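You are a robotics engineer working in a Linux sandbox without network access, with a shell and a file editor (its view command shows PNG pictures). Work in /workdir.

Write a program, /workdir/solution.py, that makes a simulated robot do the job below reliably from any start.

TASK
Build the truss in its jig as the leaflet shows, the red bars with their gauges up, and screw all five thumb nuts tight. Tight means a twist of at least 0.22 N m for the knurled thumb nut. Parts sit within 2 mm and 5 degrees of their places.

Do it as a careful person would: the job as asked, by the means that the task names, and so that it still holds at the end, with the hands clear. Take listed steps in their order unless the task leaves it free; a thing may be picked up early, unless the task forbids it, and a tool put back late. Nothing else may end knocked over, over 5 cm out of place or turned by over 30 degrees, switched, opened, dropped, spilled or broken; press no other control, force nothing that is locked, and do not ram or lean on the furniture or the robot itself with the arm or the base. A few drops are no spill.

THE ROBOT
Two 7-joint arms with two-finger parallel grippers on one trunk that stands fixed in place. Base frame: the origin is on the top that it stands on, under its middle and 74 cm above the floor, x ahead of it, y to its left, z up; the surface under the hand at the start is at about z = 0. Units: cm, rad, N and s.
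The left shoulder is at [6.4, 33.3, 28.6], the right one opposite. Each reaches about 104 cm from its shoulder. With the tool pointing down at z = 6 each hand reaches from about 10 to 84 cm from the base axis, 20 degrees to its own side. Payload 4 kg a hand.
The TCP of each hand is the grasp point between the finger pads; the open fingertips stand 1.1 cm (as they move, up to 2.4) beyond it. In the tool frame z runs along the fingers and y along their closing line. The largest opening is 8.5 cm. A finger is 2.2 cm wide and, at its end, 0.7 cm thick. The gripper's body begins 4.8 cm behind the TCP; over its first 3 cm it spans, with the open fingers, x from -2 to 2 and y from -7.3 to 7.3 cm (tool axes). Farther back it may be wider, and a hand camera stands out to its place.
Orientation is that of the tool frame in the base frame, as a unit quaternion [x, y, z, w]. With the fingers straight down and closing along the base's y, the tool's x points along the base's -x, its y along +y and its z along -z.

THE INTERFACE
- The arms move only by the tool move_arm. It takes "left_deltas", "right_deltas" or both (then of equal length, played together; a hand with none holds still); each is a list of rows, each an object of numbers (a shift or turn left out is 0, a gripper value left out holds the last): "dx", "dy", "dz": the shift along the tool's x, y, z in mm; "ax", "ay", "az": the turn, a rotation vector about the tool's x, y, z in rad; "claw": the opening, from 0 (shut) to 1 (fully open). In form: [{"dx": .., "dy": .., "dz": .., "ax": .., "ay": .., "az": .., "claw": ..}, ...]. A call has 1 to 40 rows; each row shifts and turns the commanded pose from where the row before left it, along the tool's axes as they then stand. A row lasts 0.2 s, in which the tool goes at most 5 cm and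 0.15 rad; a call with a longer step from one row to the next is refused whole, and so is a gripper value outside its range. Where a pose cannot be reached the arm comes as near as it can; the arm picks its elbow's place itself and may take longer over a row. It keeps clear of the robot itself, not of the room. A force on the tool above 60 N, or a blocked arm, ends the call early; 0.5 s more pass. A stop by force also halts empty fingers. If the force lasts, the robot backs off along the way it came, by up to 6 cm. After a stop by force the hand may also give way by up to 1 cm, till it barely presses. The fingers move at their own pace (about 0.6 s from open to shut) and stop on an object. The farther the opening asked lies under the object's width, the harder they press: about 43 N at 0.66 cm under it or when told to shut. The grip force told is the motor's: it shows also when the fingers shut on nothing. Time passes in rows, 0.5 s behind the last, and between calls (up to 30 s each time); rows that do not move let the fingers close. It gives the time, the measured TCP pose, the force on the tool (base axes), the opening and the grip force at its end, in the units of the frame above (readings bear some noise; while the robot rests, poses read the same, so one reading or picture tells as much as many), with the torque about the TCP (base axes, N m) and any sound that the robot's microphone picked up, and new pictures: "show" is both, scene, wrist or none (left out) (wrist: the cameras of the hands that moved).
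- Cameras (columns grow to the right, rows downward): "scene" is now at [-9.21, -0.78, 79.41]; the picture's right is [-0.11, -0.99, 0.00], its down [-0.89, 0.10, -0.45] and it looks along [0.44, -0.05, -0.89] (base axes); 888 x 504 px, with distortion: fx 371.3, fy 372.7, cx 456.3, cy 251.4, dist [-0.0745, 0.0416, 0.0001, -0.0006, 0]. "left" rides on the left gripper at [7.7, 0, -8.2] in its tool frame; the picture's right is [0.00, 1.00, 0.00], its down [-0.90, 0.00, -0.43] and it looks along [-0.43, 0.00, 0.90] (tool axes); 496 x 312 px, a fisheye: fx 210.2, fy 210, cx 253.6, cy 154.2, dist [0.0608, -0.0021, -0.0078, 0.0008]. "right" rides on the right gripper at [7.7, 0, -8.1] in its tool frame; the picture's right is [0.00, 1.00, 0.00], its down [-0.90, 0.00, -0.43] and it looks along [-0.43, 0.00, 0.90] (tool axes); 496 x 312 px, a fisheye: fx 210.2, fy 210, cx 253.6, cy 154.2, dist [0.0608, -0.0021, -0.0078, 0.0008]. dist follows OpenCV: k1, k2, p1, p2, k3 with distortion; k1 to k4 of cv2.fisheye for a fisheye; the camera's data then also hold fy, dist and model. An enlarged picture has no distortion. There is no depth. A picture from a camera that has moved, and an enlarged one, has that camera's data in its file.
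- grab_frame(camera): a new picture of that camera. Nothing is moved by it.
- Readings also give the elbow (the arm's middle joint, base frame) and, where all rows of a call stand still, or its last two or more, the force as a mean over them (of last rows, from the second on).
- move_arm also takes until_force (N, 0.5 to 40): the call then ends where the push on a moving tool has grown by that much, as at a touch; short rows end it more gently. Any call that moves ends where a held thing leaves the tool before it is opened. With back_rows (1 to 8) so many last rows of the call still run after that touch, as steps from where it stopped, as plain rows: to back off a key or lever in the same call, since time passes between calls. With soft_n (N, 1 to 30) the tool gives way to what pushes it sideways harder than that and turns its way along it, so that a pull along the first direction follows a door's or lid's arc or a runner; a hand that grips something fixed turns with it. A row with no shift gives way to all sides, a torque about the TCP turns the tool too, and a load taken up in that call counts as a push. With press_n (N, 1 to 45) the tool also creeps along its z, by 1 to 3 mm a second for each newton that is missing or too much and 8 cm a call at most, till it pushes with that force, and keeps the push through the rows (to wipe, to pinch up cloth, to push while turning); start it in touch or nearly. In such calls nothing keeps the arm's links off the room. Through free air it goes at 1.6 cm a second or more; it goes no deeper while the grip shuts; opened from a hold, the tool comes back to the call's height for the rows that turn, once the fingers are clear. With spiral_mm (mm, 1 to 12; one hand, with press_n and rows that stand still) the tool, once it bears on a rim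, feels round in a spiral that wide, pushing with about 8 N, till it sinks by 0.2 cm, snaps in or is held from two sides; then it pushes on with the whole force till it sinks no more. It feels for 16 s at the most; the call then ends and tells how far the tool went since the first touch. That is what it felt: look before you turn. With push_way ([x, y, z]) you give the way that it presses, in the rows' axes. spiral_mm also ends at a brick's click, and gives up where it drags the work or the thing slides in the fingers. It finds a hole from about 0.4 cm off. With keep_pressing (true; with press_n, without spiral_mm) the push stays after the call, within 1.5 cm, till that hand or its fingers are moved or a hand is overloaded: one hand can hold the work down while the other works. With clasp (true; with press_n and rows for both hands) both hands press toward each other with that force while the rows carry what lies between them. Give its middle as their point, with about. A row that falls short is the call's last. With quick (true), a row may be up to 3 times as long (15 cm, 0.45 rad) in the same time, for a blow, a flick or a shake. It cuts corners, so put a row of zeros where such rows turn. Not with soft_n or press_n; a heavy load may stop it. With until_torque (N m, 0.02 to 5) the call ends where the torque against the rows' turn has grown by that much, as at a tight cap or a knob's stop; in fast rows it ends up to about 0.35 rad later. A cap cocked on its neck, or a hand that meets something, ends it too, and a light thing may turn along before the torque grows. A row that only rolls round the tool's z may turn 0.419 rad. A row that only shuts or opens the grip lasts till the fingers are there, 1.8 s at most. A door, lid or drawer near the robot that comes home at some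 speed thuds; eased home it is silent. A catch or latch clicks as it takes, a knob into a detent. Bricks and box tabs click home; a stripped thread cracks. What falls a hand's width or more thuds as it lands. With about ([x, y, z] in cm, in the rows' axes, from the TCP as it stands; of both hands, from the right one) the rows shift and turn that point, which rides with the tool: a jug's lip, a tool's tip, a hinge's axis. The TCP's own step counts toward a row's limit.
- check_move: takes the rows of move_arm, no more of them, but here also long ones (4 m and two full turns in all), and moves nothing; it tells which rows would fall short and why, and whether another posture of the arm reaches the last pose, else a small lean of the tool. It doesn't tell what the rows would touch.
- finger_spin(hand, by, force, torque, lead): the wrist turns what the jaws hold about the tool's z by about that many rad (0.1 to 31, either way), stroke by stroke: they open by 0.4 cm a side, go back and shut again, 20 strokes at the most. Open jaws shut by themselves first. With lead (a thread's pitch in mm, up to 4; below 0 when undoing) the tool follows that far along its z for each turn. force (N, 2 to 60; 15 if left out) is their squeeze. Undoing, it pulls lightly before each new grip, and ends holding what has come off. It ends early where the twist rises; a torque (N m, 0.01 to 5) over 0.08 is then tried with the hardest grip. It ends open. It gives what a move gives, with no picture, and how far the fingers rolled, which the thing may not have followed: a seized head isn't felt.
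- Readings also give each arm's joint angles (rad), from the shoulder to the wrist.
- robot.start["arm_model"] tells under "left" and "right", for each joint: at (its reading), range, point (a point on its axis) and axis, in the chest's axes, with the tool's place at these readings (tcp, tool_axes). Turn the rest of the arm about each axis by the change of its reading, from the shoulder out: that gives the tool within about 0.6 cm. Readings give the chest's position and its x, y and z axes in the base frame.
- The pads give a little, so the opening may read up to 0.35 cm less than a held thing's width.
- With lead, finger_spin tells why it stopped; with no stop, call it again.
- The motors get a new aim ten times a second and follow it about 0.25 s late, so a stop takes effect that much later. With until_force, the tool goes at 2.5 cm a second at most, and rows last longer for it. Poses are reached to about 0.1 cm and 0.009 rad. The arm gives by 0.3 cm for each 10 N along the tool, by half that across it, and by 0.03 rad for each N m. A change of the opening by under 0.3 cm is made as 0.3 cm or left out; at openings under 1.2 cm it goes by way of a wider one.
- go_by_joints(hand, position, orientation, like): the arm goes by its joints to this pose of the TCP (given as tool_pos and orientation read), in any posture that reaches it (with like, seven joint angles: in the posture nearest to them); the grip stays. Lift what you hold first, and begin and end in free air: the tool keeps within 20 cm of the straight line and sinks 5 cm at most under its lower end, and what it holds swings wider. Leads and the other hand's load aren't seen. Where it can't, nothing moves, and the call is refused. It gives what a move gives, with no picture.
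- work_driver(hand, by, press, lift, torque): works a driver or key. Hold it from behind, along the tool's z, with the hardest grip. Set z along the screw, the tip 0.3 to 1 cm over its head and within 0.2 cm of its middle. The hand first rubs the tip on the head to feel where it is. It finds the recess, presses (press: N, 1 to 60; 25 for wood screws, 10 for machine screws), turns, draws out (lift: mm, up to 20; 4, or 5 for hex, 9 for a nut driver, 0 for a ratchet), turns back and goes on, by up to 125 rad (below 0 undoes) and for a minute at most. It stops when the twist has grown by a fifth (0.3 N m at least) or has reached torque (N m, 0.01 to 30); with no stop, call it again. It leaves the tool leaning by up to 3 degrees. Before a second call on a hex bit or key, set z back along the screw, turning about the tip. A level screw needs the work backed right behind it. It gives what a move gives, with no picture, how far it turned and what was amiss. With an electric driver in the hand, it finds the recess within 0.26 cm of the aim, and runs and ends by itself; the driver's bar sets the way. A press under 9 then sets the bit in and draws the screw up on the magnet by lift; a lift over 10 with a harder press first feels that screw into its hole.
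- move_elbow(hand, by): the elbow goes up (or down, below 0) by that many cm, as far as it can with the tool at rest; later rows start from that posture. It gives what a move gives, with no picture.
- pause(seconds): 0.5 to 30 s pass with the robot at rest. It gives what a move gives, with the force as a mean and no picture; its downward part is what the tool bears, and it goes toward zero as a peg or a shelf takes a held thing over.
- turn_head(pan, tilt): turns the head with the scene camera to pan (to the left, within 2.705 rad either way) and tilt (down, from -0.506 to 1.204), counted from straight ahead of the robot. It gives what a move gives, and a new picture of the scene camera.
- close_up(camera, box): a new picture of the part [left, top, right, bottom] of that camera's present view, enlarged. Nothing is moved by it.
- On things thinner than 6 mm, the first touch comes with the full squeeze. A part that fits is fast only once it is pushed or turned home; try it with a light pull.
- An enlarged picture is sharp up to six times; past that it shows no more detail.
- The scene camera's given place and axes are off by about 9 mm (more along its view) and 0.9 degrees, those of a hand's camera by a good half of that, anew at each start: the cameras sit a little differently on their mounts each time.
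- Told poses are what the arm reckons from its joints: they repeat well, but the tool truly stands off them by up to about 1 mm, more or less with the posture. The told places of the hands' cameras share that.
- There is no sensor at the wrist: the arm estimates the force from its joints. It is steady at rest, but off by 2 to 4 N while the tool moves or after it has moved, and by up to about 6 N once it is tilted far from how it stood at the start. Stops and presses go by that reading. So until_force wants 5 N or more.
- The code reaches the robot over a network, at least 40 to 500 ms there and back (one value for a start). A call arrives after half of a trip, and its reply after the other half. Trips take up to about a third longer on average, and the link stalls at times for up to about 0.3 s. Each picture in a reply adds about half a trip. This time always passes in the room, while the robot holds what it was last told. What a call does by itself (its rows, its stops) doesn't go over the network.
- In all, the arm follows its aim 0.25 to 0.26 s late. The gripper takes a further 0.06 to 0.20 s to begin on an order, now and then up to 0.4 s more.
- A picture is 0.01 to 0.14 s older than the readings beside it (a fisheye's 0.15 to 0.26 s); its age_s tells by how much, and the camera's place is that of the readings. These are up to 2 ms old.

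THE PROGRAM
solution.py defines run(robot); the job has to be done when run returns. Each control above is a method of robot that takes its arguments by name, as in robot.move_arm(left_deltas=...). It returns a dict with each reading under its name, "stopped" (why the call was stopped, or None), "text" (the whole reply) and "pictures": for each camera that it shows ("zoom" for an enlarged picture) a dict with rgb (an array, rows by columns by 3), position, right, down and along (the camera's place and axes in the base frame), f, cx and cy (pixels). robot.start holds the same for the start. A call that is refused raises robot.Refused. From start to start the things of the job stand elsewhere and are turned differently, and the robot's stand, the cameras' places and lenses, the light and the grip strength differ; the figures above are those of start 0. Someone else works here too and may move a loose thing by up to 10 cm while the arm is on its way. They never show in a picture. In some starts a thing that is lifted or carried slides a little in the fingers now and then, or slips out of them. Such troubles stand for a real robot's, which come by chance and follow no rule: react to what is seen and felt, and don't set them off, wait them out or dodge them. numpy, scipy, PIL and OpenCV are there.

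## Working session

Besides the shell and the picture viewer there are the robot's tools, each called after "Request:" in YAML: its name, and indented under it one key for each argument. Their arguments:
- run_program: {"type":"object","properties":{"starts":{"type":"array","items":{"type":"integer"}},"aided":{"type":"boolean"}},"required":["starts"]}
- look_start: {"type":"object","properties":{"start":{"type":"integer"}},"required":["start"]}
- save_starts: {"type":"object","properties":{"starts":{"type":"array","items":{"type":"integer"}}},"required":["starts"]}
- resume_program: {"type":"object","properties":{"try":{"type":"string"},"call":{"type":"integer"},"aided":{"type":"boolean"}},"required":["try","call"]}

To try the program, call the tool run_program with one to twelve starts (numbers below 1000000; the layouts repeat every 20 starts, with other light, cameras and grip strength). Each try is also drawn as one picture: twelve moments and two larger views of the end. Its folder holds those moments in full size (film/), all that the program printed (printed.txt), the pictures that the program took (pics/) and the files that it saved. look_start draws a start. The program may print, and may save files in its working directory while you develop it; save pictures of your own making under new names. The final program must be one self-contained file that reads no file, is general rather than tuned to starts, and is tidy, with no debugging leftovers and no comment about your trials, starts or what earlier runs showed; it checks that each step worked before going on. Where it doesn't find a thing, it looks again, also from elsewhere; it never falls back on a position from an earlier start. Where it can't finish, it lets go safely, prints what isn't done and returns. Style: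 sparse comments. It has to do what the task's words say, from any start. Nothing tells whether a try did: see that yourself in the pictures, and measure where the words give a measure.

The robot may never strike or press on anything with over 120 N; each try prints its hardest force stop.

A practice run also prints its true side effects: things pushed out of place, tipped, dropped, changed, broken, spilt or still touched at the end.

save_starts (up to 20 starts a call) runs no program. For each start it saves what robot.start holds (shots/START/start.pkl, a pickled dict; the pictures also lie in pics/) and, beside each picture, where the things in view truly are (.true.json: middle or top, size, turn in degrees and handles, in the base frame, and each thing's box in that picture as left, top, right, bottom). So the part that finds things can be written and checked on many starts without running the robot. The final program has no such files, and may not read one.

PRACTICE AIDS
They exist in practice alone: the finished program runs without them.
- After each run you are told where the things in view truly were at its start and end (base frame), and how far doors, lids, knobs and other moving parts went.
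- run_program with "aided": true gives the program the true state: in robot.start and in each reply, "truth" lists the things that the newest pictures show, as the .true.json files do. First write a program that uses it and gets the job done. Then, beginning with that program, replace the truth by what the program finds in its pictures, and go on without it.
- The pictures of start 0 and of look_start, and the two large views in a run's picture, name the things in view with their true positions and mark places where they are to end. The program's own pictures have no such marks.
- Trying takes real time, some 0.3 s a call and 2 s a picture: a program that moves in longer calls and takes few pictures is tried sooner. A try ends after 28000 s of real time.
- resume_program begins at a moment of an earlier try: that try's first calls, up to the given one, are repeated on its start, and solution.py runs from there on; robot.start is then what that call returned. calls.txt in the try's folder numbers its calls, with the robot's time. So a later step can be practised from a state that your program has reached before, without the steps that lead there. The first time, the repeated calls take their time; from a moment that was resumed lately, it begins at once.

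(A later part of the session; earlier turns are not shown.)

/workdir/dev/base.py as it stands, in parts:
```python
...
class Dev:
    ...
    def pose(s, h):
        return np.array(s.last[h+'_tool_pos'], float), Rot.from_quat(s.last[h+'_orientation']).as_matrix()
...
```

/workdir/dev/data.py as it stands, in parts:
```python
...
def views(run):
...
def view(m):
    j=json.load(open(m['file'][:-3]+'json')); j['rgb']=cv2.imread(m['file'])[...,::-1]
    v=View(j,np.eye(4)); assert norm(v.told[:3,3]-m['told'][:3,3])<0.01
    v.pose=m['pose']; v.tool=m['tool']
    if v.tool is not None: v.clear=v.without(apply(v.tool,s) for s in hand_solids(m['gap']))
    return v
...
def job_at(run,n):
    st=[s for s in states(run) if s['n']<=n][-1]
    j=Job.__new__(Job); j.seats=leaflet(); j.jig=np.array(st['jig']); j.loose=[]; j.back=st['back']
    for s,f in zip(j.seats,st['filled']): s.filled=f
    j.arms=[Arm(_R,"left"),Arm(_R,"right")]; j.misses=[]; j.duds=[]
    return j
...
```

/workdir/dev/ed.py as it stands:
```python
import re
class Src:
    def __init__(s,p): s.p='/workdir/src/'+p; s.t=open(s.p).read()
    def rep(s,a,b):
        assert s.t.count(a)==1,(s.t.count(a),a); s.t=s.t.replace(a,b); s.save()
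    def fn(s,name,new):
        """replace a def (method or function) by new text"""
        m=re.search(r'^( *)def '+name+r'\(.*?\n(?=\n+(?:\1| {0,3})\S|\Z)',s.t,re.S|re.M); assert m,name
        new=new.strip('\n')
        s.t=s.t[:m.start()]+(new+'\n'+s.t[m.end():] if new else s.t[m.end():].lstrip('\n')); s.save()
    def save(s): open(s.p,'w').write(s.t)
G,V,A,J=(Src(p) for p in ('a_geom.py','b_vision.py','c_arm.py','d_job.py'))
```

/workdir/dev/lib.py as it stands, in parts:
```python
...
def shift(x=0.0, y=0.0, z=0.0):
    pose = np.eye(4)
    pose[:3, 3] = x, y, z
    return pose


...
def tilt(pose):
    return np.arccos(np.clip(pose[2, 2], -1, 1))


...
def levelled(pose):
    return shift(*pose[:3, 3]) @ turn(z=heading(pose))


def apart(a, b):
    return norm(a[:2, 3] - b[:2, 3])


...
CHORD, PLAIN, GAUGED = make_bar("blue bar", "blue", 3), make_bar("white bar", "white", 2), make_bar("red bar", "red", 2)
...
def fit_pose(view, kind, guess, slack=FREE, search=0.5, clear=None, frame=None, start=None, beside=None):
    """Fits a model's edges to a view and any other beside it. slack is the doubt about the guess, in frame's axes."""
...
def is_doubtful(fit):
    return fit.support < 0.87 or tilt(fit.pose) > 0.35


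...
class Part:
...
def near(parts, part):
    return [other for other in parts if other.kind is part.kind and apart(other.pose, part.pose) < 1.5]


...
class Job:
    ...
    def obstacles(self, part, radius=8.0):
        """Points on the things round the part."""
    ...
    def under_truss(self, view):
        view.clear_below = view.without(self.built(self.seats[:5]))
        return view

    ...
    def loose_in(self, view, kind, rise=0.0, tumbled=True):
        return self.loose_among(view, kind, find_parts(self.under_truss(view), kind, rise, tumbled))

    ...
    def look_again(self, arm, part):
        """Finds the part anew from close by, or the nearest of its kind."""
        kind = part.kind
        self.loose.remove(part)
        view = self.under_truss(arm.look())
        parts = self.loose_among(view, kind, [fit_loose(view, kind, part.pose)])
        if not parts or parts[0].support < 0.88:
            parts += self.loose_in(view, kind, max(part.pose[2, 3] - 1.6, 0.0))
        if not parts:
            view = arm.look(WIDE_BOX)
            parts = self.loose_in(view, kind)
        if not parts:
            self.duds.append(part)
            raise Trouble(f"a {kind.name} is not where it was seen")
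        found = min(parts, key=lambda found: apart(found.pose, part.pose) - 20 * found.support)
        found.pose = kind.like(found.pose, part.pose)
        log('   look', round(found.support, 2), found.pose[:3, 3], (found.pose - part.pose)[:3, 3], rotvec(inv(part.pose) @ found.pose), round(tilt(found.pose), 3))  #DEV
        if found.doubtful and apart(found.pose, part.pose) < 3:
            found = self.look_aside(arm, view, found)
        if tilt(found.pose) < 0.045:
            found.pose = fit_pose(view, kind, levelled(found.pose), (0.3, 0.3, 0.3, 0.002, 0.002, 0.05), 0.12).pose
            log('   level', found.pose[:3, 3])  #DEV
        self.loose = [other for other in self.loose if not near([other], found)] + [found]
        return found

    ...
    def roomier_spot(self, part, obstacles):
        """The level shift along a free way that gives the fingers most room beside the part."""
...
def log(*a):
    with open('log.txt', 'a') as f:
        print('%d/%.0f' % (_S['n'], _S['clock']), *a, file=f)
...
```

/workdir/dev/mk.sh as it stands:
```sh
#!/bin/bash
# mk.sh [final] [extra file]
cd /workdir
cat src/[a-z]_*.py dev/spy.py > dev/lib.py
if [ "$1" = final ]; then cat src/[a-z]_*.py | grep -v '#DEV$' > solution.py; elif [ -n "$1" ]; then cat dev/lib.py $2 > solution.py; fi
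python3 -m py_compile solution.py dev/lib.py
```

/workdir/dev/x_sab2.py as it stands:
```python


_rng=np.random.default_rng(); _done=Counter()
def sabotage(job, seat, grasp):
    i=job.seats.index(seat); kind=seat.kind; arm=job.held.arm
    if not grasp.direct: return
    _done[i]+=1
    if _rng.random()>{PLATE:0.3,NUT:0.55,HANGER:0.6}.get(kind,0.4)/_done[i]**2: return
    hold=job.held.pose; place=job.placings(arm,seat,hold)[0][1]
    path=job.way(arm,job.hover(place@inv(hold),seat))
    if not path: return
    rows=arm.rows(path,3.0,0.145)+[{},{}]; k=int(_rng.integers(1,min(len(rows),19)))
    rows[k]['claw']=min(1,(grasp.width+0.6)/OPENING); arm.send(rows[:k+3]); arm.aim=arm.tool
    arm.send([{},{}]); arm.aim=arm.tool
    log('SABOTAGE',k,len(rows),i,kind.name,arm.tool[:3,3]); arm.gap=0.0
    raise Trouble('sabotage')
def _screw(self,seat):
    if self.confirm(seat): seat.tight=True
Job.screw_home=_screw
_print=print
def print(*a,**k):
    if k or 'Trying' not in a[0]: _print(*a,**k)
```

View /workdir/v/a.png

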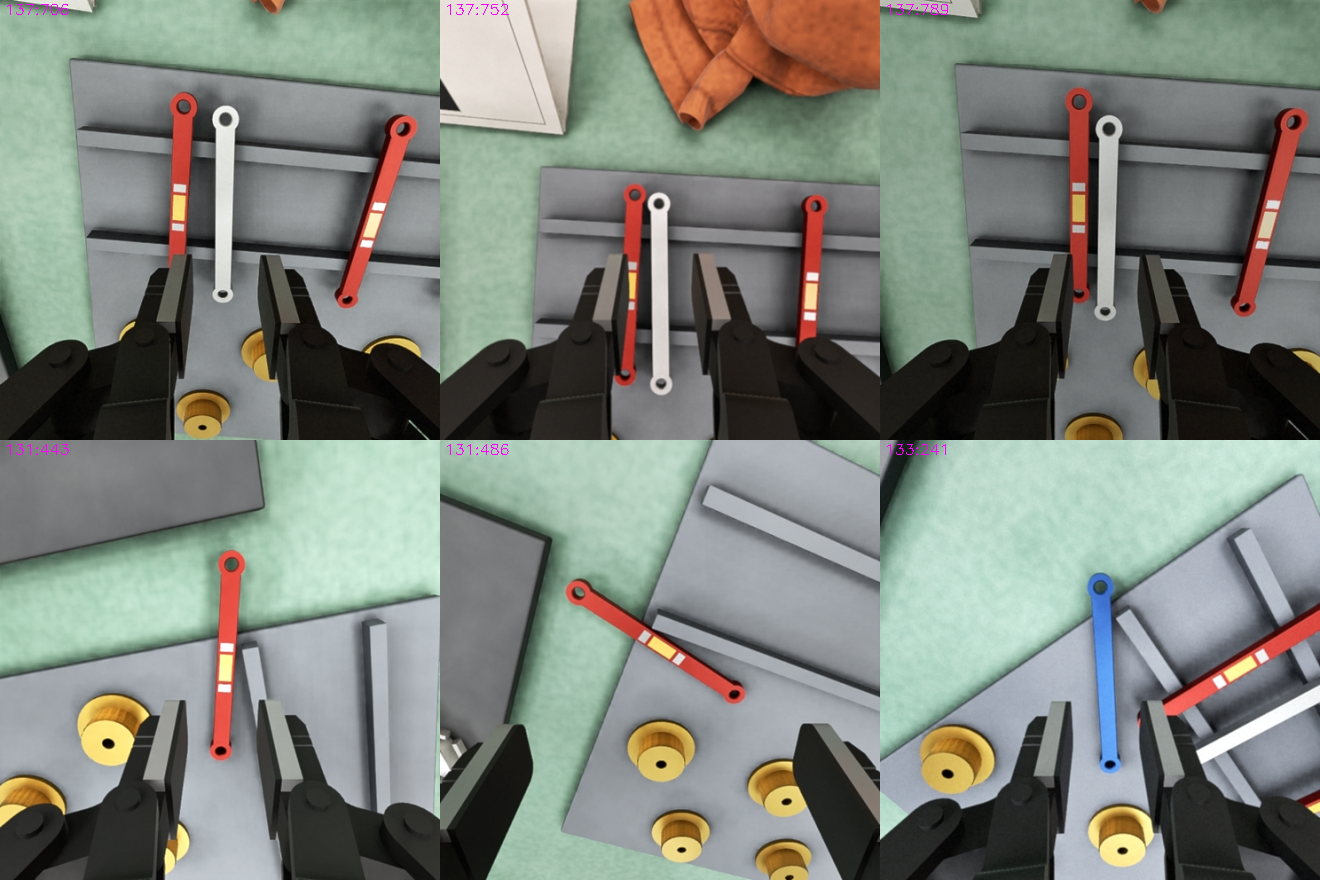

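```bash
cd /workdir/dev && cat > e.py <<'E'
from ed import *
J.rep('''        self.loose = [other for other in self.loose if not near([other], found)] + [found]
''','''        for other in self.loose:
            if apart(other.pose, found.pose) < 6 and not other.doubtful:
                fit = fit_pose(view, other.kind, other.pose, (0.5, 0.5, 0.5, 0.03, 0.06, 0.1))
                if not is_doubtful(fit) and fit.seen > 0.6:
                    log('    neighbour', other.kind.name, fit.pose[:3, 3], (fit.pose - other.pose)[:3, 3], round(tilt(fit.pose), 2))  #DEV
                    other.pose = fit.pose
        self.loose = [other for other in self.loose if not near([other], found)] + [found]
''')
E
python3 e.py && ./mk.sh && cat > t_b.py <<'E'
from data import *
for run,n,g,k in (('023_start137',706,shift(37.6,-18.4,1.4),GAUGED),('023_start137',752,shift(37.6,-18.4,1.4),GAUGED),('023_start137',789,shift(37.6,-18.4,1.4),GAUGED)):
    j=job_at(run,n); v=j.under_truss(view(views(run)[n]))
    p=j.loose_in(v,PLAIN)[0]; g[:3,:3]=levelled(p.pose)[:3,:3]
    f=fit_pose(v,k,g,(0.5,0.5,0.5,0.03,0.06,0.1)); print(f.support,f.seen,f.pose[:3,3],tilt(f.pose))
    j.loose=[p,Part(k,f.pose,1,np.zeros((0,3)))]; ob=j.obstacles(p,20); print(j.roomier_spot(p,ob))
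E
OMP_NUM_THREADS=1 python3 t_b.py; cat x_drag.py; cd ..; python3 dev/resume.py 023_start135 450 dev/x_drag.py; grep -n "^45[01]\b" runs/023_start135/calls.txt | cut -c1-100
```

```text
0.391304347826087 0.9078947368421053 [ 37.703 -18.299   1.637] 0.04056515858228919
[-0.358 -1.828]
0.9230769230769231 0.6842105263157895 [ 37.55  -17.873   1.868] 0.011262549903897308
[-0.358 -1.828]
0.9841269841269841 0.8289473684210527 [ 37.798 -18.288   1.862] 0.01640340602054338
[-1.024 -2.091]

_adv=Job.advance
def _a(self,seat):
    if self.seats.index(seat)>9: raise KeyboardInterrupt
    _adv(self,seat)
Job.advance=_a
_b=Job.build
def _bb(self):
    with suppress(KeyboardInterrupt): _b(self)
Job.build=_bb
450:450 1305.3 s close_up
451:451 1309.5 s check_move
```

Request:
resume_program:
  try: "023_start135"
  call: 450
  aided: true

```text
start 135: the program ran to its end; ended at 1415 s after 46 calls; force stops 0; side effects: none; picture: runs/024_start135/film.png
truly, at the start (base frame, cm): truss jig middle [23.7, 8.4, 1.3], turned 91.0 degrees; gusset plate middle [38.0, 41.9, 2.2], turned -125.0 degrees; gusset plate middle [37.7, 32.1, 2.2], turned -166.0 degrees; gusset plate middle [26.8, 44.5, 2.2], turned 8.0 degrees; gusset plate middle [30.0, 34.3, 2.2], turned -90.0 degrees; gusset plate middle [19.7, 48.2, 1.9], turned -175.0 degrees; chord bar middle [37.5, -14.3, 2.1], turned 0.0 degrees; chord bar middle [37.5, -24.5, 2.1], turned 0.0 degrees; chord bar middle [37.5, -31.3, 2.1], turned 0.0 degrees; plain bar middle [37.5, -21.1, 2.1], turned 0.0 degrees; plain bar middle [37.5, -34.7, 2.1], turned 0.0 degrees; gauged bar middle [37.5, -17.7, 2.1], turned 0.0 degrees; gauged bar middle [37.5, -27.9, 2.1], turned 0.0 degrees; load hanger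 middle [21.7, 34.3, 1.9], turned -90.0 degrees; knurled thumb nut middle [27.9, -14.7, 1.6], turned -87.0 degrees; knurled thumb nut middle [26.5, -24.5, 1.6], turned -90.0 degrees
truly, at the end (base frame, cm): truss jig middle [23.7, 8.4, 1.3], turned 92.0 degrees; gusset plate middle [27.8, 21.5, 2.8], turned 92.0 degrees; gusset plate middle [28.5, -4.5, 2.8], turned 152.0 degrees; gusset plate middle [17.0, 1.8, 2.8], turned -28.0 degrees; gusset plate middle [28.1, 8.5, 2.8], turned 152.0 degrees; gusset plate middle [16.7, 14.8, 2.8], turned 152.0 degrees; chord bar middle [28.3, 2.0, 2.9], turned 91.0 degrees; chord bar middle [28.0, 15.0, 2.9], turned 91.0 degrees; chord bar middle [16.9, 8.3, 2.9], turned 92.0 degrees; plain bar middle [22.6, 5.2, 2.9], turned 31.0 degrees; plain bar middle [22.2, 18.1, 2.9], turned 31.0 degrees; gauged bar middle [37.5, -18.0, 2.1], turned 0.0 degrees; gauged bar middle [37.5, -28.2, 2.1], turned 0.0 degrees; load hanger middle [21.6, 34.3, 1.9], turned -90.0 degrees; knurled thumb nut middle [28.0, -15.0, 1.6], turned -87.0 degrees; knurled thumb nut middle [26.5, -24.8, 1.6], turned -90.0 degrees
Not done: 2 x red bar not in its place, 1 x load hanger not in its place, 5 x thumb nut not in its place.
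```

```bash
cd /workdir; grep -v "runs on\|  jig\|  plate\|pre \|low \|stop \|found" runs/024_start135/log.txt | cut -c1-130 | head -32; python3 dev/resume.py 023_start136 382 dev/x_drag.py
```

```text
452/0 seat 8 white bar
452/0   options 504 [(3.62, 'right', 0.0, 1.84), (3.83, 'left', 0.0, 1.84), (4.02, 'left', 0.17, 2.66)]
456/1330    look 0.96 [30.367 -9.17   0.186] [ 0.699 -0.379 -1.199] [ 0.002  0.04  -0.   ] 0.011
456/1330    level [30.323 -9.176  0.086]
459/1342    slide [4.546 0.113] [ 0.149  0.046 -0.12 ] [0.    0.76  2.373]
461/1349 seat 8 white bar
461/1349   options 454 [(2.43, 'right', 0.0, 1.84), (2.77, 'right', 0.09, 2.45), (2.81, 'left', 0.0, 1.84)]
464/1354    look 0.92 [34.866 -9.066  0.08 ] [-0.003 -0.003 -0.006] [ 0.    -0.001  0.01 ] 0.001
464/1354    level [34.868 -9.066  0.085]
467/1360   grip right 0.88 40.1 [ 0.164 -0.002 -0.176] [-0.1, -1.2, 6.3] [0.588, 0.668, -0.087, 2.032, 0.122, 0.447, -0.737]
470/1364    hold 0.85 0.53 [-0.16   0.094  0.209] [ 0.    -0.004  0.002] gap 0.88 free 0.85 -0.004
472/1370    height -0.01
478/1376    sight 0.92 1.0 0.04 0.02 [-0.003  0.009 -0.012] 0.001 free 0.95 0.04 of 8
478/1376 seat 9 white bar
478/1376   options 95 [(0.47, 'right', 0.0, 0.0), (0.98, 'right', 0.09, 0.61), (1.32, 'right', 0.17, 0.82)]
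481/1383    look 0.93 [ 37.443 -35.136   1.936] [-0.116 -0.134  0.205] [-0.     0.007 -0.002] 0.014
481/1383    level [ 37.42  -35.132   1.866]
484/1388   grip right 0.88 40.4 [ 0.02  -0.032 -0.025] [1.0, -0.8, 0.8] [-0.12, 0.538, -0.068, 2.279, 0.122, 0.328, -0.056]
487/1395    hold 0.74 0.8 [-0.05   0.1    0.011] [-0.     0.     0.001] gap 0.88 free 0.77 0.004
489/1401    height 0.01
495/1408    sight 0.84 1.0 0.06 0.01 [-0.008 -0.046 -0.004] 0.005 free 0.88 0.02 of 9
495/1408 seat 10 red bar
```

Request:
resume_program:
  try: "023_start136"
  call: 382
  aided: true

```text
start 136: the program ran to its end; ended at 837 s after 28 calls; force stops 0; side effects: none; picture: runs/025_start136/film.png
truly, at the start (base frame, cm): truss jig middle [25.9, 13.1, 1.3], turned 93.0 degrees; gusset plate middle [38.5, 48.2, 2.2], turned -87.0 degrees; gusset plate middle [39.0, 39.8, 2.2], turned -87.0 degrees; gusset plate middle [30.0, 47.7, 2.2], turned -87.0 degrees; gusset plate middle [28.7, 39.7, 2.2], turned -176.0 degrees; gusset plate middle [19.7, 47.9, 2.2], turned 131.0 degrees; chord bar middle [37.5, -9.3, 2.1], turned 0.0 degrees; chord bar middle [37.5, -19.5, 2.1], turned 0.0 degrees; chord bar middle [37.5, -26.3, 2.1], turned 0.0 degrees; plain bar middle [37.5, -16.1, 2.1], turned 0.0 degrees; plain bar middle [37.5, -29.7, 2.1], turned 0.0 degrees; gauged bar middle [37.5, -12.7, 2.1], turned 0.0 degrees; gauged bar middle [37.5, -22.9, 2.1], turned 0.0 degrees; load hanger middle [22.1, 38.8, 1.9], turned -87.0 degrees; knurled thumb nut middle [24.2, -12.1, 1.6], turned 30.0 degrees; knurled thumb nut middle [23.6, -19.5, 1.6], turned -27.0 degrees
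truly, at the end (base frame, cm): truss jig middle [25.9, 13.1, 1.3], turned 93.0 degrees; gusset plate middle [19.4, 6.1, 2.8], turned 93.0 degrees; gusset plate middle [30.3, 13.3, 2.8], turned -87.0 degrees; gusset plate middle [29.5, 26.3, 2.8], turned 33.0 degrees; gusset plate middle [31.1, 0.4, 2.8], turned 93.0 degrees; gusset plate middle [18.7, 19.1, 2.8], turned 94.0 degrees; chord bar middle [30.7, 6.8, 2.9], turned 94.0 degrees; chord bar middle [29.9, 19.7, 2.9], turned 93.0 degrees; chord bar middle [19.1, 12.6, 2.9], turned 93.0 degrees; plain bar middle [24.9, 9.7, 2.9], turned 33.0 degrees; plain bar middle [24.1, 22.7, 2.9], turned 33.0 degrees; gauged bar middle [37.5, -12.7, 2.1], turned 0.0 degrees; gauged bar middle [37.5, -22.9, 2.1], turned 0.0 degrees; load hanger middle [22.1, 38.8, 1.9], turned -87.0 degrees; knurled thumb nut middle [24.2, -12.1, 1.6], turned 30.0 degrees; knurled thumb nut middle [23.6, -19.5, 1.6], turned -27.0 degrees
Not done: 2 x red bar not in its place, 1 x load hanger not in its place, 5 x thumb nut not in its place.
```

```bash
cd /workdir; dev/mk.sh dev dev/x_sab2.py
```

```text
(no output)
```

Request:
run_program:
  starts: [141,142,145,146,147,148,152,154,158,159]
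  aided: true

```text
start 141: the program ran to its end; ended at 1367 s after 704 calls; force stops 0; side effects: none; picture: runs/026_start141/film.png
truly, at the start (base frame, cm): truss jig middle [29.9, 10.8, 1.3], turned 19.0 degrees; gusset plate middle [43.7, 48.3, 2.2], turned -92.0 degrees; gusset plate middle [43.2, 37.4, 2.2], turned 87.0 degrees; gusset plate middle [36.4, 51.9, 2.2], turned -15.0 degrees; gusset plate middle [35.0, 42.8, 2.2], turned 26.0 degrees; gusset plate middle [24.4, 49.7, 2.2], turned -114.0 degrees; chord bar middle [42.5, -9.3, 2.1], turned 0.0 degrees; chord bar middle [42.5, -19.5, 2.1], turned 0.0 degrees; chord bar middle [42.5, -26.3, 2.1], turned 0.0 degrees; plain bar middle [42.5, -16.1, 2.1], turned 0.0 degrees; plain bar middle [42.5, -29.7, 2.1], turned 0.0 degrees; gauged bar middle [42.5, -12.7, 2.1], turned 0.0 degrees; gauged bar middle [42.5, -22.9, 2.1], turned 0.0 degrees; load hanger middle [26.6, 40.5, 1.9], turned -92.0 degrees; knurled thumb nut middle [31.1, -16.5, 1.6], turned 36.0 degrees; knurled thumb nut middle [29.9, -25.4, 1.6], turned -69.0 degrees
truly, at the end (base frame, cm): truss jig middle [29.9, 10.8, 1.3], turned 19.0 degrees; gusset plate middle [43.6, 10.9, 2.8], turned -161.0 degrees; gusset plate middle [19.0, 2.4, 2.8], turned 18.0 degrees; gusset plate middle [33.8, 19.4, 2.8], turned -102.0 degrees; gusset plate middle [31.3, 6.6, 2.8], turned -103.0 degrees; gusset plate middle [21.5, 15.2, 2.8], turned -162.0 degrees; chord bar middle [25.1, 4.5, 2.9], turned 19.0 degrees; chord bar middle [37.5, 8.7, 2.9], turned 19.0 degrees; chord bar middle [27.6, 17.3, 2.9], turned 20.0 degrees; plain bar middle [26.4, 10.9, 2.9], turned 139.0 degrees; plain bar middle [38.7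, 15.1, 2.9], turned 139.0 degrees; gauged bar middle [20.2, 8.8, 2.9], turned 79.0 degrees; gauged bar middle [32.6, 13.0, 2.9], turned 79.0 degrees; load hanger middle [32.4, 3.6, 2.9], turned -160.0 degrees; knurled thumb nut middle [19.0, 2.4, 4.6], turned 11.0 degrees; knurled thumb nut middle [31.3, 6.6, 4.5], turned -136.0 degrees
The truss is built and its five nuts are tight.

start 142: the program ran to its end; ended at 893 s after 528 calls; force stops 0; side effects: none; picture: runs/026_start142/film.png
truly, at the start (base frame, cm): truss jig middle [31.0, 8.5, 1.3], turned -90.0 degrees; gusset plate middle [37.9, 44.7, 2.2], turned -85.0 degrees; gusset plate middle [38.7, 36.3, 2.2], turned -85.0 degrees; gusset plate middle [29.4, 43.9, 2.2], turned -85.0 degrees; gusset plate middle [30.2, 35.5, 2.2], turned -85.0 degrees; gusset plate middle [20.6, 44.6, 2.2], turned 139.0 degrees; chord bar middle [37.6, -15.9, 2.1], turned 0.0 degrees; chord bar middle [37.6, -26.1, 2.1], turned 0.0 degrees; chord bar middle [37.5, -32.9, 2.1], turned 0.0 degrees; plain bar middle [37.6, -22.7, 2.1], turned 0.0 degrees; plain bar middle [37.5, -36.3, 2.1], turned 0.0 degrees; gauged bar middle [37.6, -19.3, 2.1], turned 0.0 degrees; gauged bar middle [37.5, -29.5, 2.1], turned 0.0 degrees; load hanger middle [21.9, 34.7, 1.9], turned -85.0 degrees; knurled thumb nut middle [26.3, -14.3, 1.6], turned -177.0 degrees; knurled thumb nut middle [26.6, -26.0, 1.6], turned -90.0 degrees
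truly, at the end (base frame, cm): truss jig middle [31.0, 8.5, 1.3], turned -90.0 degrees; gusset plate middle [37.9, 15.0, 2.8], turned -153.0 degrees; gusset plate middle [26.6, 8.5, 2.8], turned -153.0 degrees; gusset plate middle [26.5, -4.5, 2.8], turned 150.0 degrees; gusset plate middle [26.6, 21.5, 2.8], turned -150.0 degrees; gusset plate middle [37.8, 2.0, 2.8], turned -90.0 degrees; chord bar middle [26.6, 15.0, 2.9], turned 91.0 degrees; chord bar middle [26.5, 2.0, 2.9], turned 90.0 degrees; chord bar middle [37.8, 8.5, 2.9], turned 90.0 degrees; plain bar middle [32.2, 11.8, 2.9], turned 31.0 degrees; plain bar middle [32.2, -1.3, 2.9], turned 30.0 degrees; gauged bar middle [32.2, 18.3, 2.9], turned 150.0 degrees; gauged bar middle [32.2, 5.2, 2.9], turned -30.0 degrees; load hanger middle [23.3, 8.6, 2.9], turned -91.0 degrees; knurled thumb nut middle [26.6, 21.5, 4.5], turned 95.0 degrees; knurled thumb nut middle [26.5, -4.5, 4.5], turned -132.0 degrees
The truss is built and its five nuts are tight.

start 145: the program ran to its end; ended at 1137 s after 708 calls; force stops 0; side effects: none; picture: runs/026_start145/film.png
truly, at the start (base frame, cm): truss jig middle [36.0, -1.5, 1.3], turned -90.0 degrees; gusset plate middle [43.5, 32.7, 2.2], turned -90.0 degrees; gusset plate middle [36.0, 20.5, 2.2], turned 98.0 degrees; gusset plate middle [35.6, 37.5, 2.1], turned 107.0 degrees; gusset plate middle [36.3, 28.6, 2.2], turned -19.0 degrees; gusset plate middle [22.3, 38.4, 1.9], turned -9.0 degrees; chord bar middle [42.5, -24.3, 2.1], turned 0.0 degrees; chord bar middle [42.5, -34.5, 2.1], turned 0.0 degrees; chord bar middle [42.5, -41.3, 2.1], turned 0.0 degrees; plain bar middle [42.5, -31.1, 2.1], turned 0.0 degrees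; plain bar middle [42.5, -44.7, 2.1], turned 0.0 degrees; gauged bar middle [42.5, -27.7, 2.1], turned 0.0 degrees; gauged bar middle [42.5, -37.9, 2.1], turned 0.0 degrees; load hanger middle [26.7, 24.3, 1.9], turned -90.0 degrees; knurled thumb nut middle [33.0, -28.2, 1.6], turned -156.0 degrees; knurled thumb nut middle [31.5, -34.5, 1.6], turned -90.0 degrees
truly, at the end (base frame, cm): truss jig middle [36.0, -1.5, 1.3], turned -90.0 degrees; gusset plate middle [31.6, -14.6, 2.8], turned 149.0 degrees; gusset plate middle [31.6, 11.5, 2.8], turned 88.0 degrees; gusset plate middle [42.9, 4.9, 2.8], turned 150.0 degrees; gusset plate middle [31.6, -1.5, 2.8], turned -31.0 degrees; gusset plate middle [42.9, -8.0, 2.8], turned -152.0 degrees; chord bar middle [31.6, 5.0, 2.9], turned 90.0 degrees; chord bar middle [31.6, -8.1, 2.9], turned 90.0 degrees; chord bar middle [42.9, -1.6, 2.9], turned 91.0 degrees; plain bar middle [37.2, 1.7, 2.9], turned 30.0 degrees; plain bar middle [37.2, -11.3, 2.9], turned 31.0 degrees; gauged bar middle [37.2, 8.2, 2.9], turned -30.0 degrees; gauged bar middle [37.3, -4.7, 2.9], turned -30.0 degrees; load hanger middle [28.4, -1.6, 2.9], turned -90.0 degrees; knurled thumb nut middle [31.6, 11.5, 4.6], turned 142.0 degrees; knurled thumb nut middle [31.6, -1.5, 4.5], turned -155.0 degrees
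The truss is built and its five nuts are tight.

start 146: the program ran to its end; ended at 1237 s after 662 calls; force stops 0; side effects: none; picture: runs/026_start146/film.png
truly, at the start (base frame, cm): truss jig middle [27.5, 9.7, 1.3], turned 162.0 degrees; gusset plate middle [37.2, 41.6, 2.2], turned 65.0 degrees; gusset plate middle [38.5, 34.3, 2.2], turned -90.0 degrees; gusset plate middle [29.2, 46.3, 2.2], turned -124.0 degrees; gusset plate middle [28.9, 31.4, 2.2], turned -80.0 degrees; gusset plate middle [21.5, 42.7, 2.2], turned -90.0 degrees; chord bar middle [37.5, -14.3, 2.1], turned 0.0 degrees; chord bar middle [37.5, -24.5, 2.1], turned 0.0 degrees; chord bar middle [37.5, -31.3, 2.1], turned 0.0 degrees; plain bar middle [37.5, -21.1, 2.1], turned 0.0 degrees; plain bar middle [37.5, -34.7, 2.1], turned 0.0 degrees; gauged bar middle [37.5, -17.7, 2.1], turned 0.0 degrees; gauged bar middle [37.5, -27.9, 2.1], turned 0.0 degrees; load hanger middle [21.7, 34.3, 1.9], turned -90.0 degrees; knurled thumb nut middle [24.5, -12.7, 1.6], turned 115.0 degrees; knurled thumb nut middle [26.5, -24.5, 1.6], turned -90.0 degrees
truly, at the end (base frame, cm): truss jig middle [27.5, 9.7, 1.3], turned 162.0 degrees; gusset plate middle [31.6, 1.2, 2.8], turned -20.0 degrees; gusset plate middle [28.8, 13.9, 2.8], turned -80.0 degrees; gusset plate middle [19.2, 5.1, 2.8], turned 162.0 degrees; gusset plate middle [41.2, 9.9, 2.8], turned -78.0 degrees; gusset plate middle [16.4, 17.8, 2.8], turned -79.0 degrees; chord bar middle [35.0, 11.8, 2.9], turned 163.0 degrees; chord bar middle [22.6, 15.8, 2.9], turned -17.0 degrees; chord bar middle [25.4, 3.1, 2.9], turned -17.0 degrees; plain bar middle [30.2, 7.6, 2.9], turned 103.0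 degrees; plain bar middle [17.8, 11.4, 2.9], turned 103.0 degrees; gauged bar middle [36.5, 5.5, 2.9], turned 43.0 degrees; gauged bar middle [24.0, 9.5, 2.9], turned 43.0 degrees; load hanger middle [29.8, 17.0, 2.9], turned 162.0 degrees; knurled thumb nut middle [41.2, 9.9, 4.5], turned 3.0 degrees; knurled thumb nut middle [31.6, 1.2, 4.5], turned 153.0 degrees
The truss is built and its five nuts are tight.

start 147: the program ran to its end; ended at 1066 s after 569 calls; force stops 0; side effects: none; picture: runs/026_start147/film.png
truly, at the start (base frame, cm): truss jig middle [31.0, 8.5, 1.3], turned -90.0 degrees; gusset plate middle [37.8, 46.1, 2.2], turned -69.0 degrees; gusset plate middle [37.4, 30.9, 2.2], turned -26.0 degrees; gusset plate middle [29.9, 43.3, 2.2], turned -89.0 degrees; gusset plate middle [30.1, 34.9, 2.2], turned -89.0 degrees; gusset plate middle [18.1, 46.9, 2.2], turned -75.0 degrees; chord bar middle [38.1, -15.4, 2.1], turned -3.0 degrees; chord bar middle [37.6, -25.6, 2.1], turned -3.0 degrees; chord bar middle [37.3, -32.4, 2.1], turned -3.0 degrees; plain bar middle [37.8, -22.2, 2.1], turned -3.0 degrees; plain bar middle [37.2, -35.8, 2.1], turned -3.0 degrees; gauged bar middle [38.0, -18.8, 2.1], turned -3.0 degrees; gauged bar middle [37.5, -29.0, 2.1], turned -3.0 degrees; load hanger middle [21.7, 34.7, 1.9], turned -89.0 degrees; knurled thumb nut middle [25.3, -14.8, 1.6], turned 178.0 degrees; knurled thumb nut middle [23.4, -28.5, 1.6], turned -179.0 degrees
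truly, at the end (base frame, cm): truss jig middle [31.0, 8.5, 1.3], turned -90.0 degrees; gusset plate middle [37.9, 15.0, 2.8], turned -92.0 degrees; gusset plate middle [26.6, 21.5, 2.8], turned -152.0 degrees; gusset plate middle [26.6, -4.5, 2.8], turned 147.0 degrees; gusset plate middle [26.6, 8.5, 2.8], turned 89.0 degrees; gusset plate middle [37.9, 2.0, 2.8], turned 88.0 degrees; chord bar middle [26.6, 15.0, 2.9], turned 90.0 degrees; chord bar middle [26.6, 2.0, 2.9], turned 91.0 degrees; chord bar middle [37.9, 8.5, 2.9], turned 91.0 degrees; plain bar middle [32.2, 11.7, 2.9], turned 31.0 degrees; plain bar middle [32.2, -1.3, 2.9], turned 30.0 degrees; gauged bar middle [32.2, 18.2, 2.9], turned 151.0 degrees; gauged bar middle [32.2, 5.2, 2.9], turned -29.0 degrees; load hanger middle [23.4, 8.5, 2.9], turned -90.0 degrees; knurled thumb nut middle [37.9, 2.0, 4.5], turned -129.0 degrees; knurled thumb nut middle [37.9, 15.0, 4.5], turned 101.0 degrees
The truss is built and its five nuts are tight.

start 148: the program ran to its end; ended at 1198 s after 602 calls; force stops 0; side effects: none; picture: runs/026_start148/film.png
truly, at the start (base frame, cm): truss jig middle [31.0, 8.5, 1.3], turned -90.0 degrees; gusset plate middle [38.5, 42.7, 2.2], turned -90.0 degrees; gusset plate middle [38.1, 32.2, 2.2], turned -29.0 degrees; gusset plate middle [30.0, 42.7, 2.2], turned -90.0 degrees; gusset plate middle [29.0, 35.4, 2.2], turned -41.0 degrees; gusset plate middle [21.5, 42.7, 2.2], turned -90.0 degrees; chord bar middle [37.6, -14.3, 2.1], turned 0.0 degrees; chord bar middle [37.5, -24.5, 2.1], turned 0.0 degrees; chord bar middle [37.5, -31.3, 2.1], turned 0.0 degrees; plain bar middle [37.5, -21.1, 2.1], turned 0.0 degrees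; plain bar middle [37.5, -34.7, 2.1], turned 0.0 degrees; gauged bar middle [37.6, -17.7, 2.1], turned 0.0 degrees; gauged bar middle [37.5, -27.9, 2.1], turned 0.0 degrees; load hanger middle [21.7, 34.3, 1.9], turned -90.0 degrees; knurled thumb nut middle [26.6, -16.0, 1.6], turned -90.0 degrees; knurled thumb nut middle [27.0, -26.9, 1.6], turned 46.0 degrees
truly, at the end (base frame, cm): truss jig middle [31.0, 8.5, 1.3], turned -90.0 degrees; gusset plate middle [37.8, 2.0, 2.8], turned 150.0 degrees; gusset plate middle [26.6, 21.5, 2.8], turned -150.0 degrees; gusset plate middle [26.6, -4.5, 2.8], turned 28.0 degrees; gusset plate middle [26.6, 8.5, 2.8], turned 148.0 degrees; gusset plate middle [37.9, 15.0, 2.8], turned -32.0 degrees; chord bar middle [26.6, 15.0, 2.9], turned 90.0 degrees; chord bar middle [26.6, 2.0, 2.9], turned 91.0 degrees; chord bar middle [37.8, 8.5, 2.9], turned 90.0 degrees; plain bar middle [32.2, 11.7, 2.9], turned 31.0 degrees; plain bar middle [32.2, -1.3, 2.9], turned 31.0 degrees; gauged bar middle [32.2, 18.2, 2.9], turned 151.0 degrees; gauged bar middle [32.2, 5.2, 2.9], turned -30.0 degrees; load hanger middle [23.4, 8.5, 2.9], turned -90.0 degrees; knurled thumb nut middle [26.6, 21.5, 4.6], turned -177.0 degrees; knurled thumb nut middle [26.6, -4.5, 4.5], turned -95.0 degrees
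The truss is built and its five nuts are tight.

start 152: the program ran to its end; ended at 1128 s after 621 calls; force stops 0; side effects: none; picture: runs/026_start152/film.png
truly, at the start (base frame, cm): truss jig middle [40.8, 11.2, 1.3], turned -92.0 degrees; gusset plate middle [42.6, 43.5, 2.2], turned -89.0 degrees; gusset plate middle [42.8, 35.1, 2.2], turned -89.0 degrees; gusset plate middle [34.1, 43.3, 2.2], turned -89.0 degrees; gusset plate middle [35.0, 36.0, 2.2], turned 159.0 degrees; gusset plate middle [25.6, 43.2, 2.2], turned -89.0 degrees; chord bar middle [42.5, -14.3, 2.1], turned 0.0 degrees; chord bar middle [42.5, -24.5, 2.1], turned 0.0 degrees; chord bar middle [42.5, -31.3, 2.1], turned 0.0 degrees; plain bar middle [42.5, -21.1, 2.1], turned 0.0 degrees; plain bar middle [42.5, -34.7, 2.1], turned 0.0 degrees; gauged bar middle [42.5, -17.7, 2.1], turned 0.0 degrees; gauged bar middle [42.5, -27.9, 2.1], turned 0.0 degrees; load hanger middle [25.9, 34.8, 1.9], turned -89.0 degrees; knurled thumb nut middle [31.5, -16.0, 1.6], turned -90.0 degrees; knurled thumb nut middle [32.8, -24.2, 1.6], turned -104.0 degrees
truly, at the end (base frame, cm): truss jig middle [40.8, 11.2, 1.3], turned -92.0 degrees; gusset plate middle [47.9, 17.4, 2.8], turned -154.0 degrees; gusset plate middle [36.9, 24.3, 2.8], turned -154.0 degrees; gusset plate middle [35.9, -1.7, 2.8], turned -152.0 degrees; gusset plate middle [36.4, 11.4, 2.8], turned 85.0 degrees; gusset plate middle [47.4, 4.4, 2.8], turned 148.0 degrees; chord bar middle [36.7, 17.8, 2.9], turned 89.0 degrees; chord bar middle [36.2, 4.8, 2.9], turned 88.0 degrees; chord bar middle [47.6, 10.9, 2.9], turned 88.0 degrees; plain bar middle [42.2, 14.4, 2.9], turned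 29.0 degrees; plain bar middle [41.7, 1.3, 2.9], turned 28.0 degrees; gauged bar middle [42.4, 20.9, 2.9], turned -32.0 degrees; gauged bar middle [41.9, 7.8, 2.9], turned -32.0 degrees; load hanger middle [33.2, 11.5, 2.9], turned -92.0 degrees; knurled thumb nut middle [36.9, 24.3, 4.6], turned -176.0 degrees; knurled thumb nut middle [35.9, -1.7, 4.5], turned -179.0 degrees
The truss is built and its five nuts are tight.

start 154: the program ran to its end; ended at 1458 s after 731 calls; force stops 0; side effects: none; picture: runs/026_start154/film.png
truly, at the start (base frame, cm): truss jig middle [26.5, 13.8, 1.3], turned -87.0 degrees; gusset plate middle [37.6, 49.8, 2.2], turned -86.0 degrees; gusset plate middle [38.2, 41.4, 2.2], turned -86.0 degrees; gusset plate middle [29.1, 49.2, 2.2], turned -86.0 degrees; gusset plate middle [29.7, 40.8, 2.2], turned -86.0 degrees; gusset plate middle [20.7, 48.7, 2.2], turned -86.0 degrees; chord bar middle [37.1, -9.8, 2.1], turned 2.0 degrees; chord bar middle [37.4, -19.9, 2.1], turned 2.0 degrees; chord bar middle [37.7, -26.7, 2.1], turned 2.0 degrees; plain bar middle [37.3, -16.6, 2.1], turned 2.0 degrees; plain bar middle [37.8, -30.1, 2.1], turned 2.0 degrees; gauged bar middle [37.2, -13.2, 2.1], turned 2.0 degrees; gauged bar middle [37.5, -23.3, 2.1], turned 2.0 degrees; load hanger middle [21.4, 40.3, 1.9], turned -86.0 degrees; knurled thumb nut middle [22.2, -8.8, 1.6], turned 19.0 degrees; knurled thumb nut middle [26.3, -19.0, 1.6], turned -142.0 degrees
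truly, at the end (base frame, cm): truss jig middle [26.5, 13.8, 1.3], turned -87.0 degrees; gusset plate middle [33.7, 7.6, 2.8], turned -149.0 degrees; gusset plate middle [22.1, 13.6, 2.8], turned -89.0 degrees; gusset plate middle [33.0, 20.6, 2.8], turned -90.0 degrees; gusset plate middle [21.5, 26.6, 2.8], turned -87.0 degrees; gusset plate middle [22.8, 0.6, 2.8], turned -88.0 degrees; chord bar middle [21.8, 20.1, 2.9], turned 93.0 degrees; chord bar middle [33.4, 14.2, 2.9], turned 93.0 degrees; chord bar middle [22.5, 7.1, 2.9], turned 93.0 degrees; plain bar middle [27.1, 16.8, 3.4], turned 33.0 degrees; plain bar middle [28.2, 4.2, 2.9], turned 33.0 degrees; gauged bar middle [27.3, 23.7, 2.9], turned 153.0 degrees; gauged bar middle [27.9, 10.6, 2.9], turned 153.0 degrees; load hanger middle [18.9, 13.5, 2.9], turned -88.0 degrees; knurled thumb nut middle [21.5, 26.6, 4.6], turned 41.0 degrees; knurled thumb nut middle [22.1, 13.6, 4.5], turned 157.0 degrees
The truss is built and its five nuts are tight.

start 158: the program ran to its end; ended at 957 s after 589 calls; force stops 0; side effects: none; picture: runs/026_start158/film.png
truly, at the start (base frame, cm): truss jig middle [36.0, 13.5, 1.3], turned -90.0 degrees; gusset plate middle [43.5, 47.7, 2.2], turned -90.0 degrees; gusset plate middle [43.5, 39.3, 2.2], turned -90.0 degrees; gusset plate middle [34.5, 50.8, 2.2], turned -140.0 degrees; gusset plate middle [35.0, 39.3, 2.2], turned -90.0 degrees; gusset plate middle [26.5, 47.7, 2.2], turned -90.0 degrees; chord bar middle [42.5, -9.3, 2.1], turned 0.0 degrees; chord bar middle [42.5, -19.5, 2.1], turned 0.0 degrees; chord bar middle [42.5, -26.3, 2.1], turned 0.0 degrees; plain bar middle [42.5, -16.1, 2.1], turned 0.0 degrees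; plain bar middle [42.5, -29.7, 2.1], turned 0.0 degrees; gauged bar middle [42.5, -12.7, 2.1], turned 0.0 degrees; gauged bar middle [42.5, -22.9, 2.1], turned 0.0 degrees; load hanger middle [26.7, 39.3, 1.9], turned -90.0 degrees; knurled thumb nut middle [32.8, -8.1, 1.6], turned -110.0 degrees; knurled thumb nut middle [27.1, -18.1, 1.6], turned -13.0 degrees
truly, at the end (base frame, cm): truss jig middle [36.0, 13.5, 1.3], turned -90.0 degrees; gusset plate middle [31.6, 0.5, 2.8], turned 147.0 degrees; gusset plate middle [31.6, 13.5, 2.8], turned 148.0 degrees; gusset plate middle [42.9, 20.0, 2.8], turned 148.0 degrees; gusset plate middle [31.6, 26.5, 2.8], turned -152.0 degrees; gusset plate middle [42.9, 7.0, 2.8], turned -152.0 degrees; chord bar middle [31.6, 20.0, 2.9], turned -89.0 degrees; chord bar middle [31.6, 7.0, 2.9], turned 90.0 degrees; chord bar middle [42.9, 13.5, 2.9], turned 91.0 degrees; plain bar middle [37.2, 16.8, 2.9], turned 31.0 degrees; plain bar middle [37.2, 3.7, 2.9], turned 31.0 degrees; gauged bar middle [37.3, 23.2, 2.9], turned -29.0 degrees; gauged bar middle [37.2, 10.3, 2.9], turned -30.0 degrees; load hanger middle [28.4, 13.5, 2.9], turned 89.0 degrees; knurled thumb nut middle [31.6, 26.5, 4.5], turned 169.0 degrees; knurled thumb nut middle [42.9, 7.0, 4.5], turned -162.0 degrees
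The truss is built and its five nuts are tight.

start 159: the program ran to its end; ended at 1167 s after 702 calls; force stops 0; side effects: none; picture: runs/026_start159/film.png
truly, at the start (base frame, cm): truss jig middle [31.0, 8.5, 1.3], turned -90.0 degrees; gusset plate middle [38.5, 42.7, 2.2], turned -90.0 degrees; gusset plate middle [38.5, 34.3, 2.2], turned -90.0 degrees; gusset plate middle [31.8, 39.2, 2.2], turned -175.0 degrees; gusset plate middle [30.2, 32.2, 2.2], turned -117.0 degrees; gusset plate middle [18.6, 48.0, 1.9], turned 177.0 degrees; chord bar middle [37.5, -14.3, 2.1], turned 0.0 degrees; chord bar middle [37.5, -24.5, 2.1], turned 0.0 degrees; chord bar middle [37.5, -31.3, 2.1], turned 0.0 degrees; plain bar middle [37.5, -21.1, 2.1], turned 0.0 degrees; plain bar middle [37.5, -34.7, 2.1], turned 0.0 degrees; gauged bar middle [37.5, -17.7, 2.1], turned 0.0 degrees; gauged bar middle [37.5, -27.9, 2.1], turned 0.0 degrees; load hanger middle [21.7, 34.3, 1.9], turned -90.0 degrees; knurled thumb nut middle [26.5, -16.0, 1.6], turned -90.0 degrees; knurled thumb nut middle [27.6, -22.2, 1.6], turned 95.0 degrees
truly, at the end (base frame, cm): truss jig middle [31.0, 8.5, 1.3], turned -90.0 degrees; gusset plate middle [37.9, 15.0, 2.8], turned -151.0 degrees; gusset plate middle [26.6, 8.5, 2.8], turned -92.0 degrees; gusset plate middle [26.6, -4.5, 2.8], turned 88.0 degrees; gusset plate middle [26.6, 21.5, 2.8], turned -152.0 degrees; gusset plate middle [37.9, 2.0, 2.8], turned 88.0 degrees; chord bar middle [26.6, 15.0, 2.9], turned 90.0 degrees; chord bar middle [26.6, 2.0, 2.9], turned 91.0 degrees; chord bar middle [37.9, 8.5, 2.9], turned -90.0 degrees; plain bar middle [32.3, 11.7, 2.9], turned 30.0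 degrees; plain bar middle [32.3, -1.3, 2.9], turned 31.0 degrees; gauged bar middle [32.3, 18.2, 2.9], turned 150.0 degrees; gauged bar middle [32.2, 5.2, 2.9], turned -29.0 degrees; load hanger middle [23.4, 8.5, 2.9], turned -90.0 degrees; knurled thumb nut middle [26.6, 21.5, 4.5], turned -163.0 degrees; knurled thumb nut middle [37.9, 2.0, 4.5], turned -177.0 degrees
The truss is built and its five nuts are tight.
```

```bash
cd /workdir; grep -n "of 8$" runs/026_start154/log.txt | cut -c1-160;  awk '$2=="seat"{s=$3} /TROUBLE|SABOT|SOUND|slide|way out/{print "s" s, substr($0,1,110)}' runs/026_start154/log.txt | grep -v "TROUBLE sab"; for d in runs/026*; do echo $d $(grep -c "SABOTAGE\|left the tool \[" $d/log.txt) $(grep TROUBLE $d/log.txt | grep -vc "sabotage\|left the tool"); done
```

```text
227:331/644    sight 0.46 1.0 0.12 0.0 [-0.058  0.012  0.003] 0.002 free 0.51 0.5 of 8
231:335/655    sight 0.51 1.0 0.1 0.01 [-0.076 -0.017  0.008] 0.002 free 0.54 0.37 of 8
235:338/662    sight 0.67 1.0 0.09 0.0 [-0.014 -0.02   0.   ] 0.003 free 0.66 0.33 of 8
327:433/846    sight 0.91 1.0 0.46 0.51 [-0.372 -0.235  0.471] 0.01 free 0.91 0.51 of 8
331:436/853    sight 0.57 1.0 0.19 0.01 [-0.162 -0.044  0.006] 0.003 free 0.54 0.68 of 8
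s1 92/180 SABOTAGE 1 19 1 gusset plate [35.71 37.52  8.96]
s3 143/281 SABOTAGE 14 16 3 gusset plate [30.71 21.81  8.99]
s6 226/438 SABOTAGE 5 16 6 blue bar [29.97 -6.67  9.02]
s7 292/570 SABOTAGE 4 11 7 blue bar [28.94 11.15  9.05]
s8 325/638 SABOTAGE 13 16 8 white bar [27.21 16.91  8.91]
s9 347/692 TROUBLE a white bar is not where it was seen
s13 458/888 SABOTAGE 12 16 13 thumb nut [22.27 24.15  9.25]
s13 486/942    slide [-0.212  0.328] [ 0.023 -0.017 -0.06 ] [0.    0.    2.373]
s13 506/986    way out [-0.29   0.078  0.1  ]
s14 552/1088 SABOTAGE 7 16 14 thumb nut [19.88  2.78  9.14]
s14 567/1113 SABOTAGE 2 11 14 thumb nut [20.9   2.22  9.05]
s14 582/1146 SABOTAGE 11 16 14 thumb nut [23.55 11.49  9.08]
s15 624/1233 SABOTAGE 6 13 15 thumb nut [20.3  -4.56  8.96]
s16 659/1311 SABOTAGE 8 22 16 thumb nut [28.83 -3.68  9.05]
s17 707/1407 TROUBLE the right arm stopped: stopped in row 6 (right hand): the held thing left the tool; the comma
runs/026_start141 12 2
runs/026_start142 6 1
runs/026_start145 12 1
runs/026_start146 9 6
runs/026_start147 5 2
runs/026_start148 11 0
runs/026_start152 13 0
runs/026_start154 12 1
runs/026_start158 7 2
runs/026_start159 10 1
```

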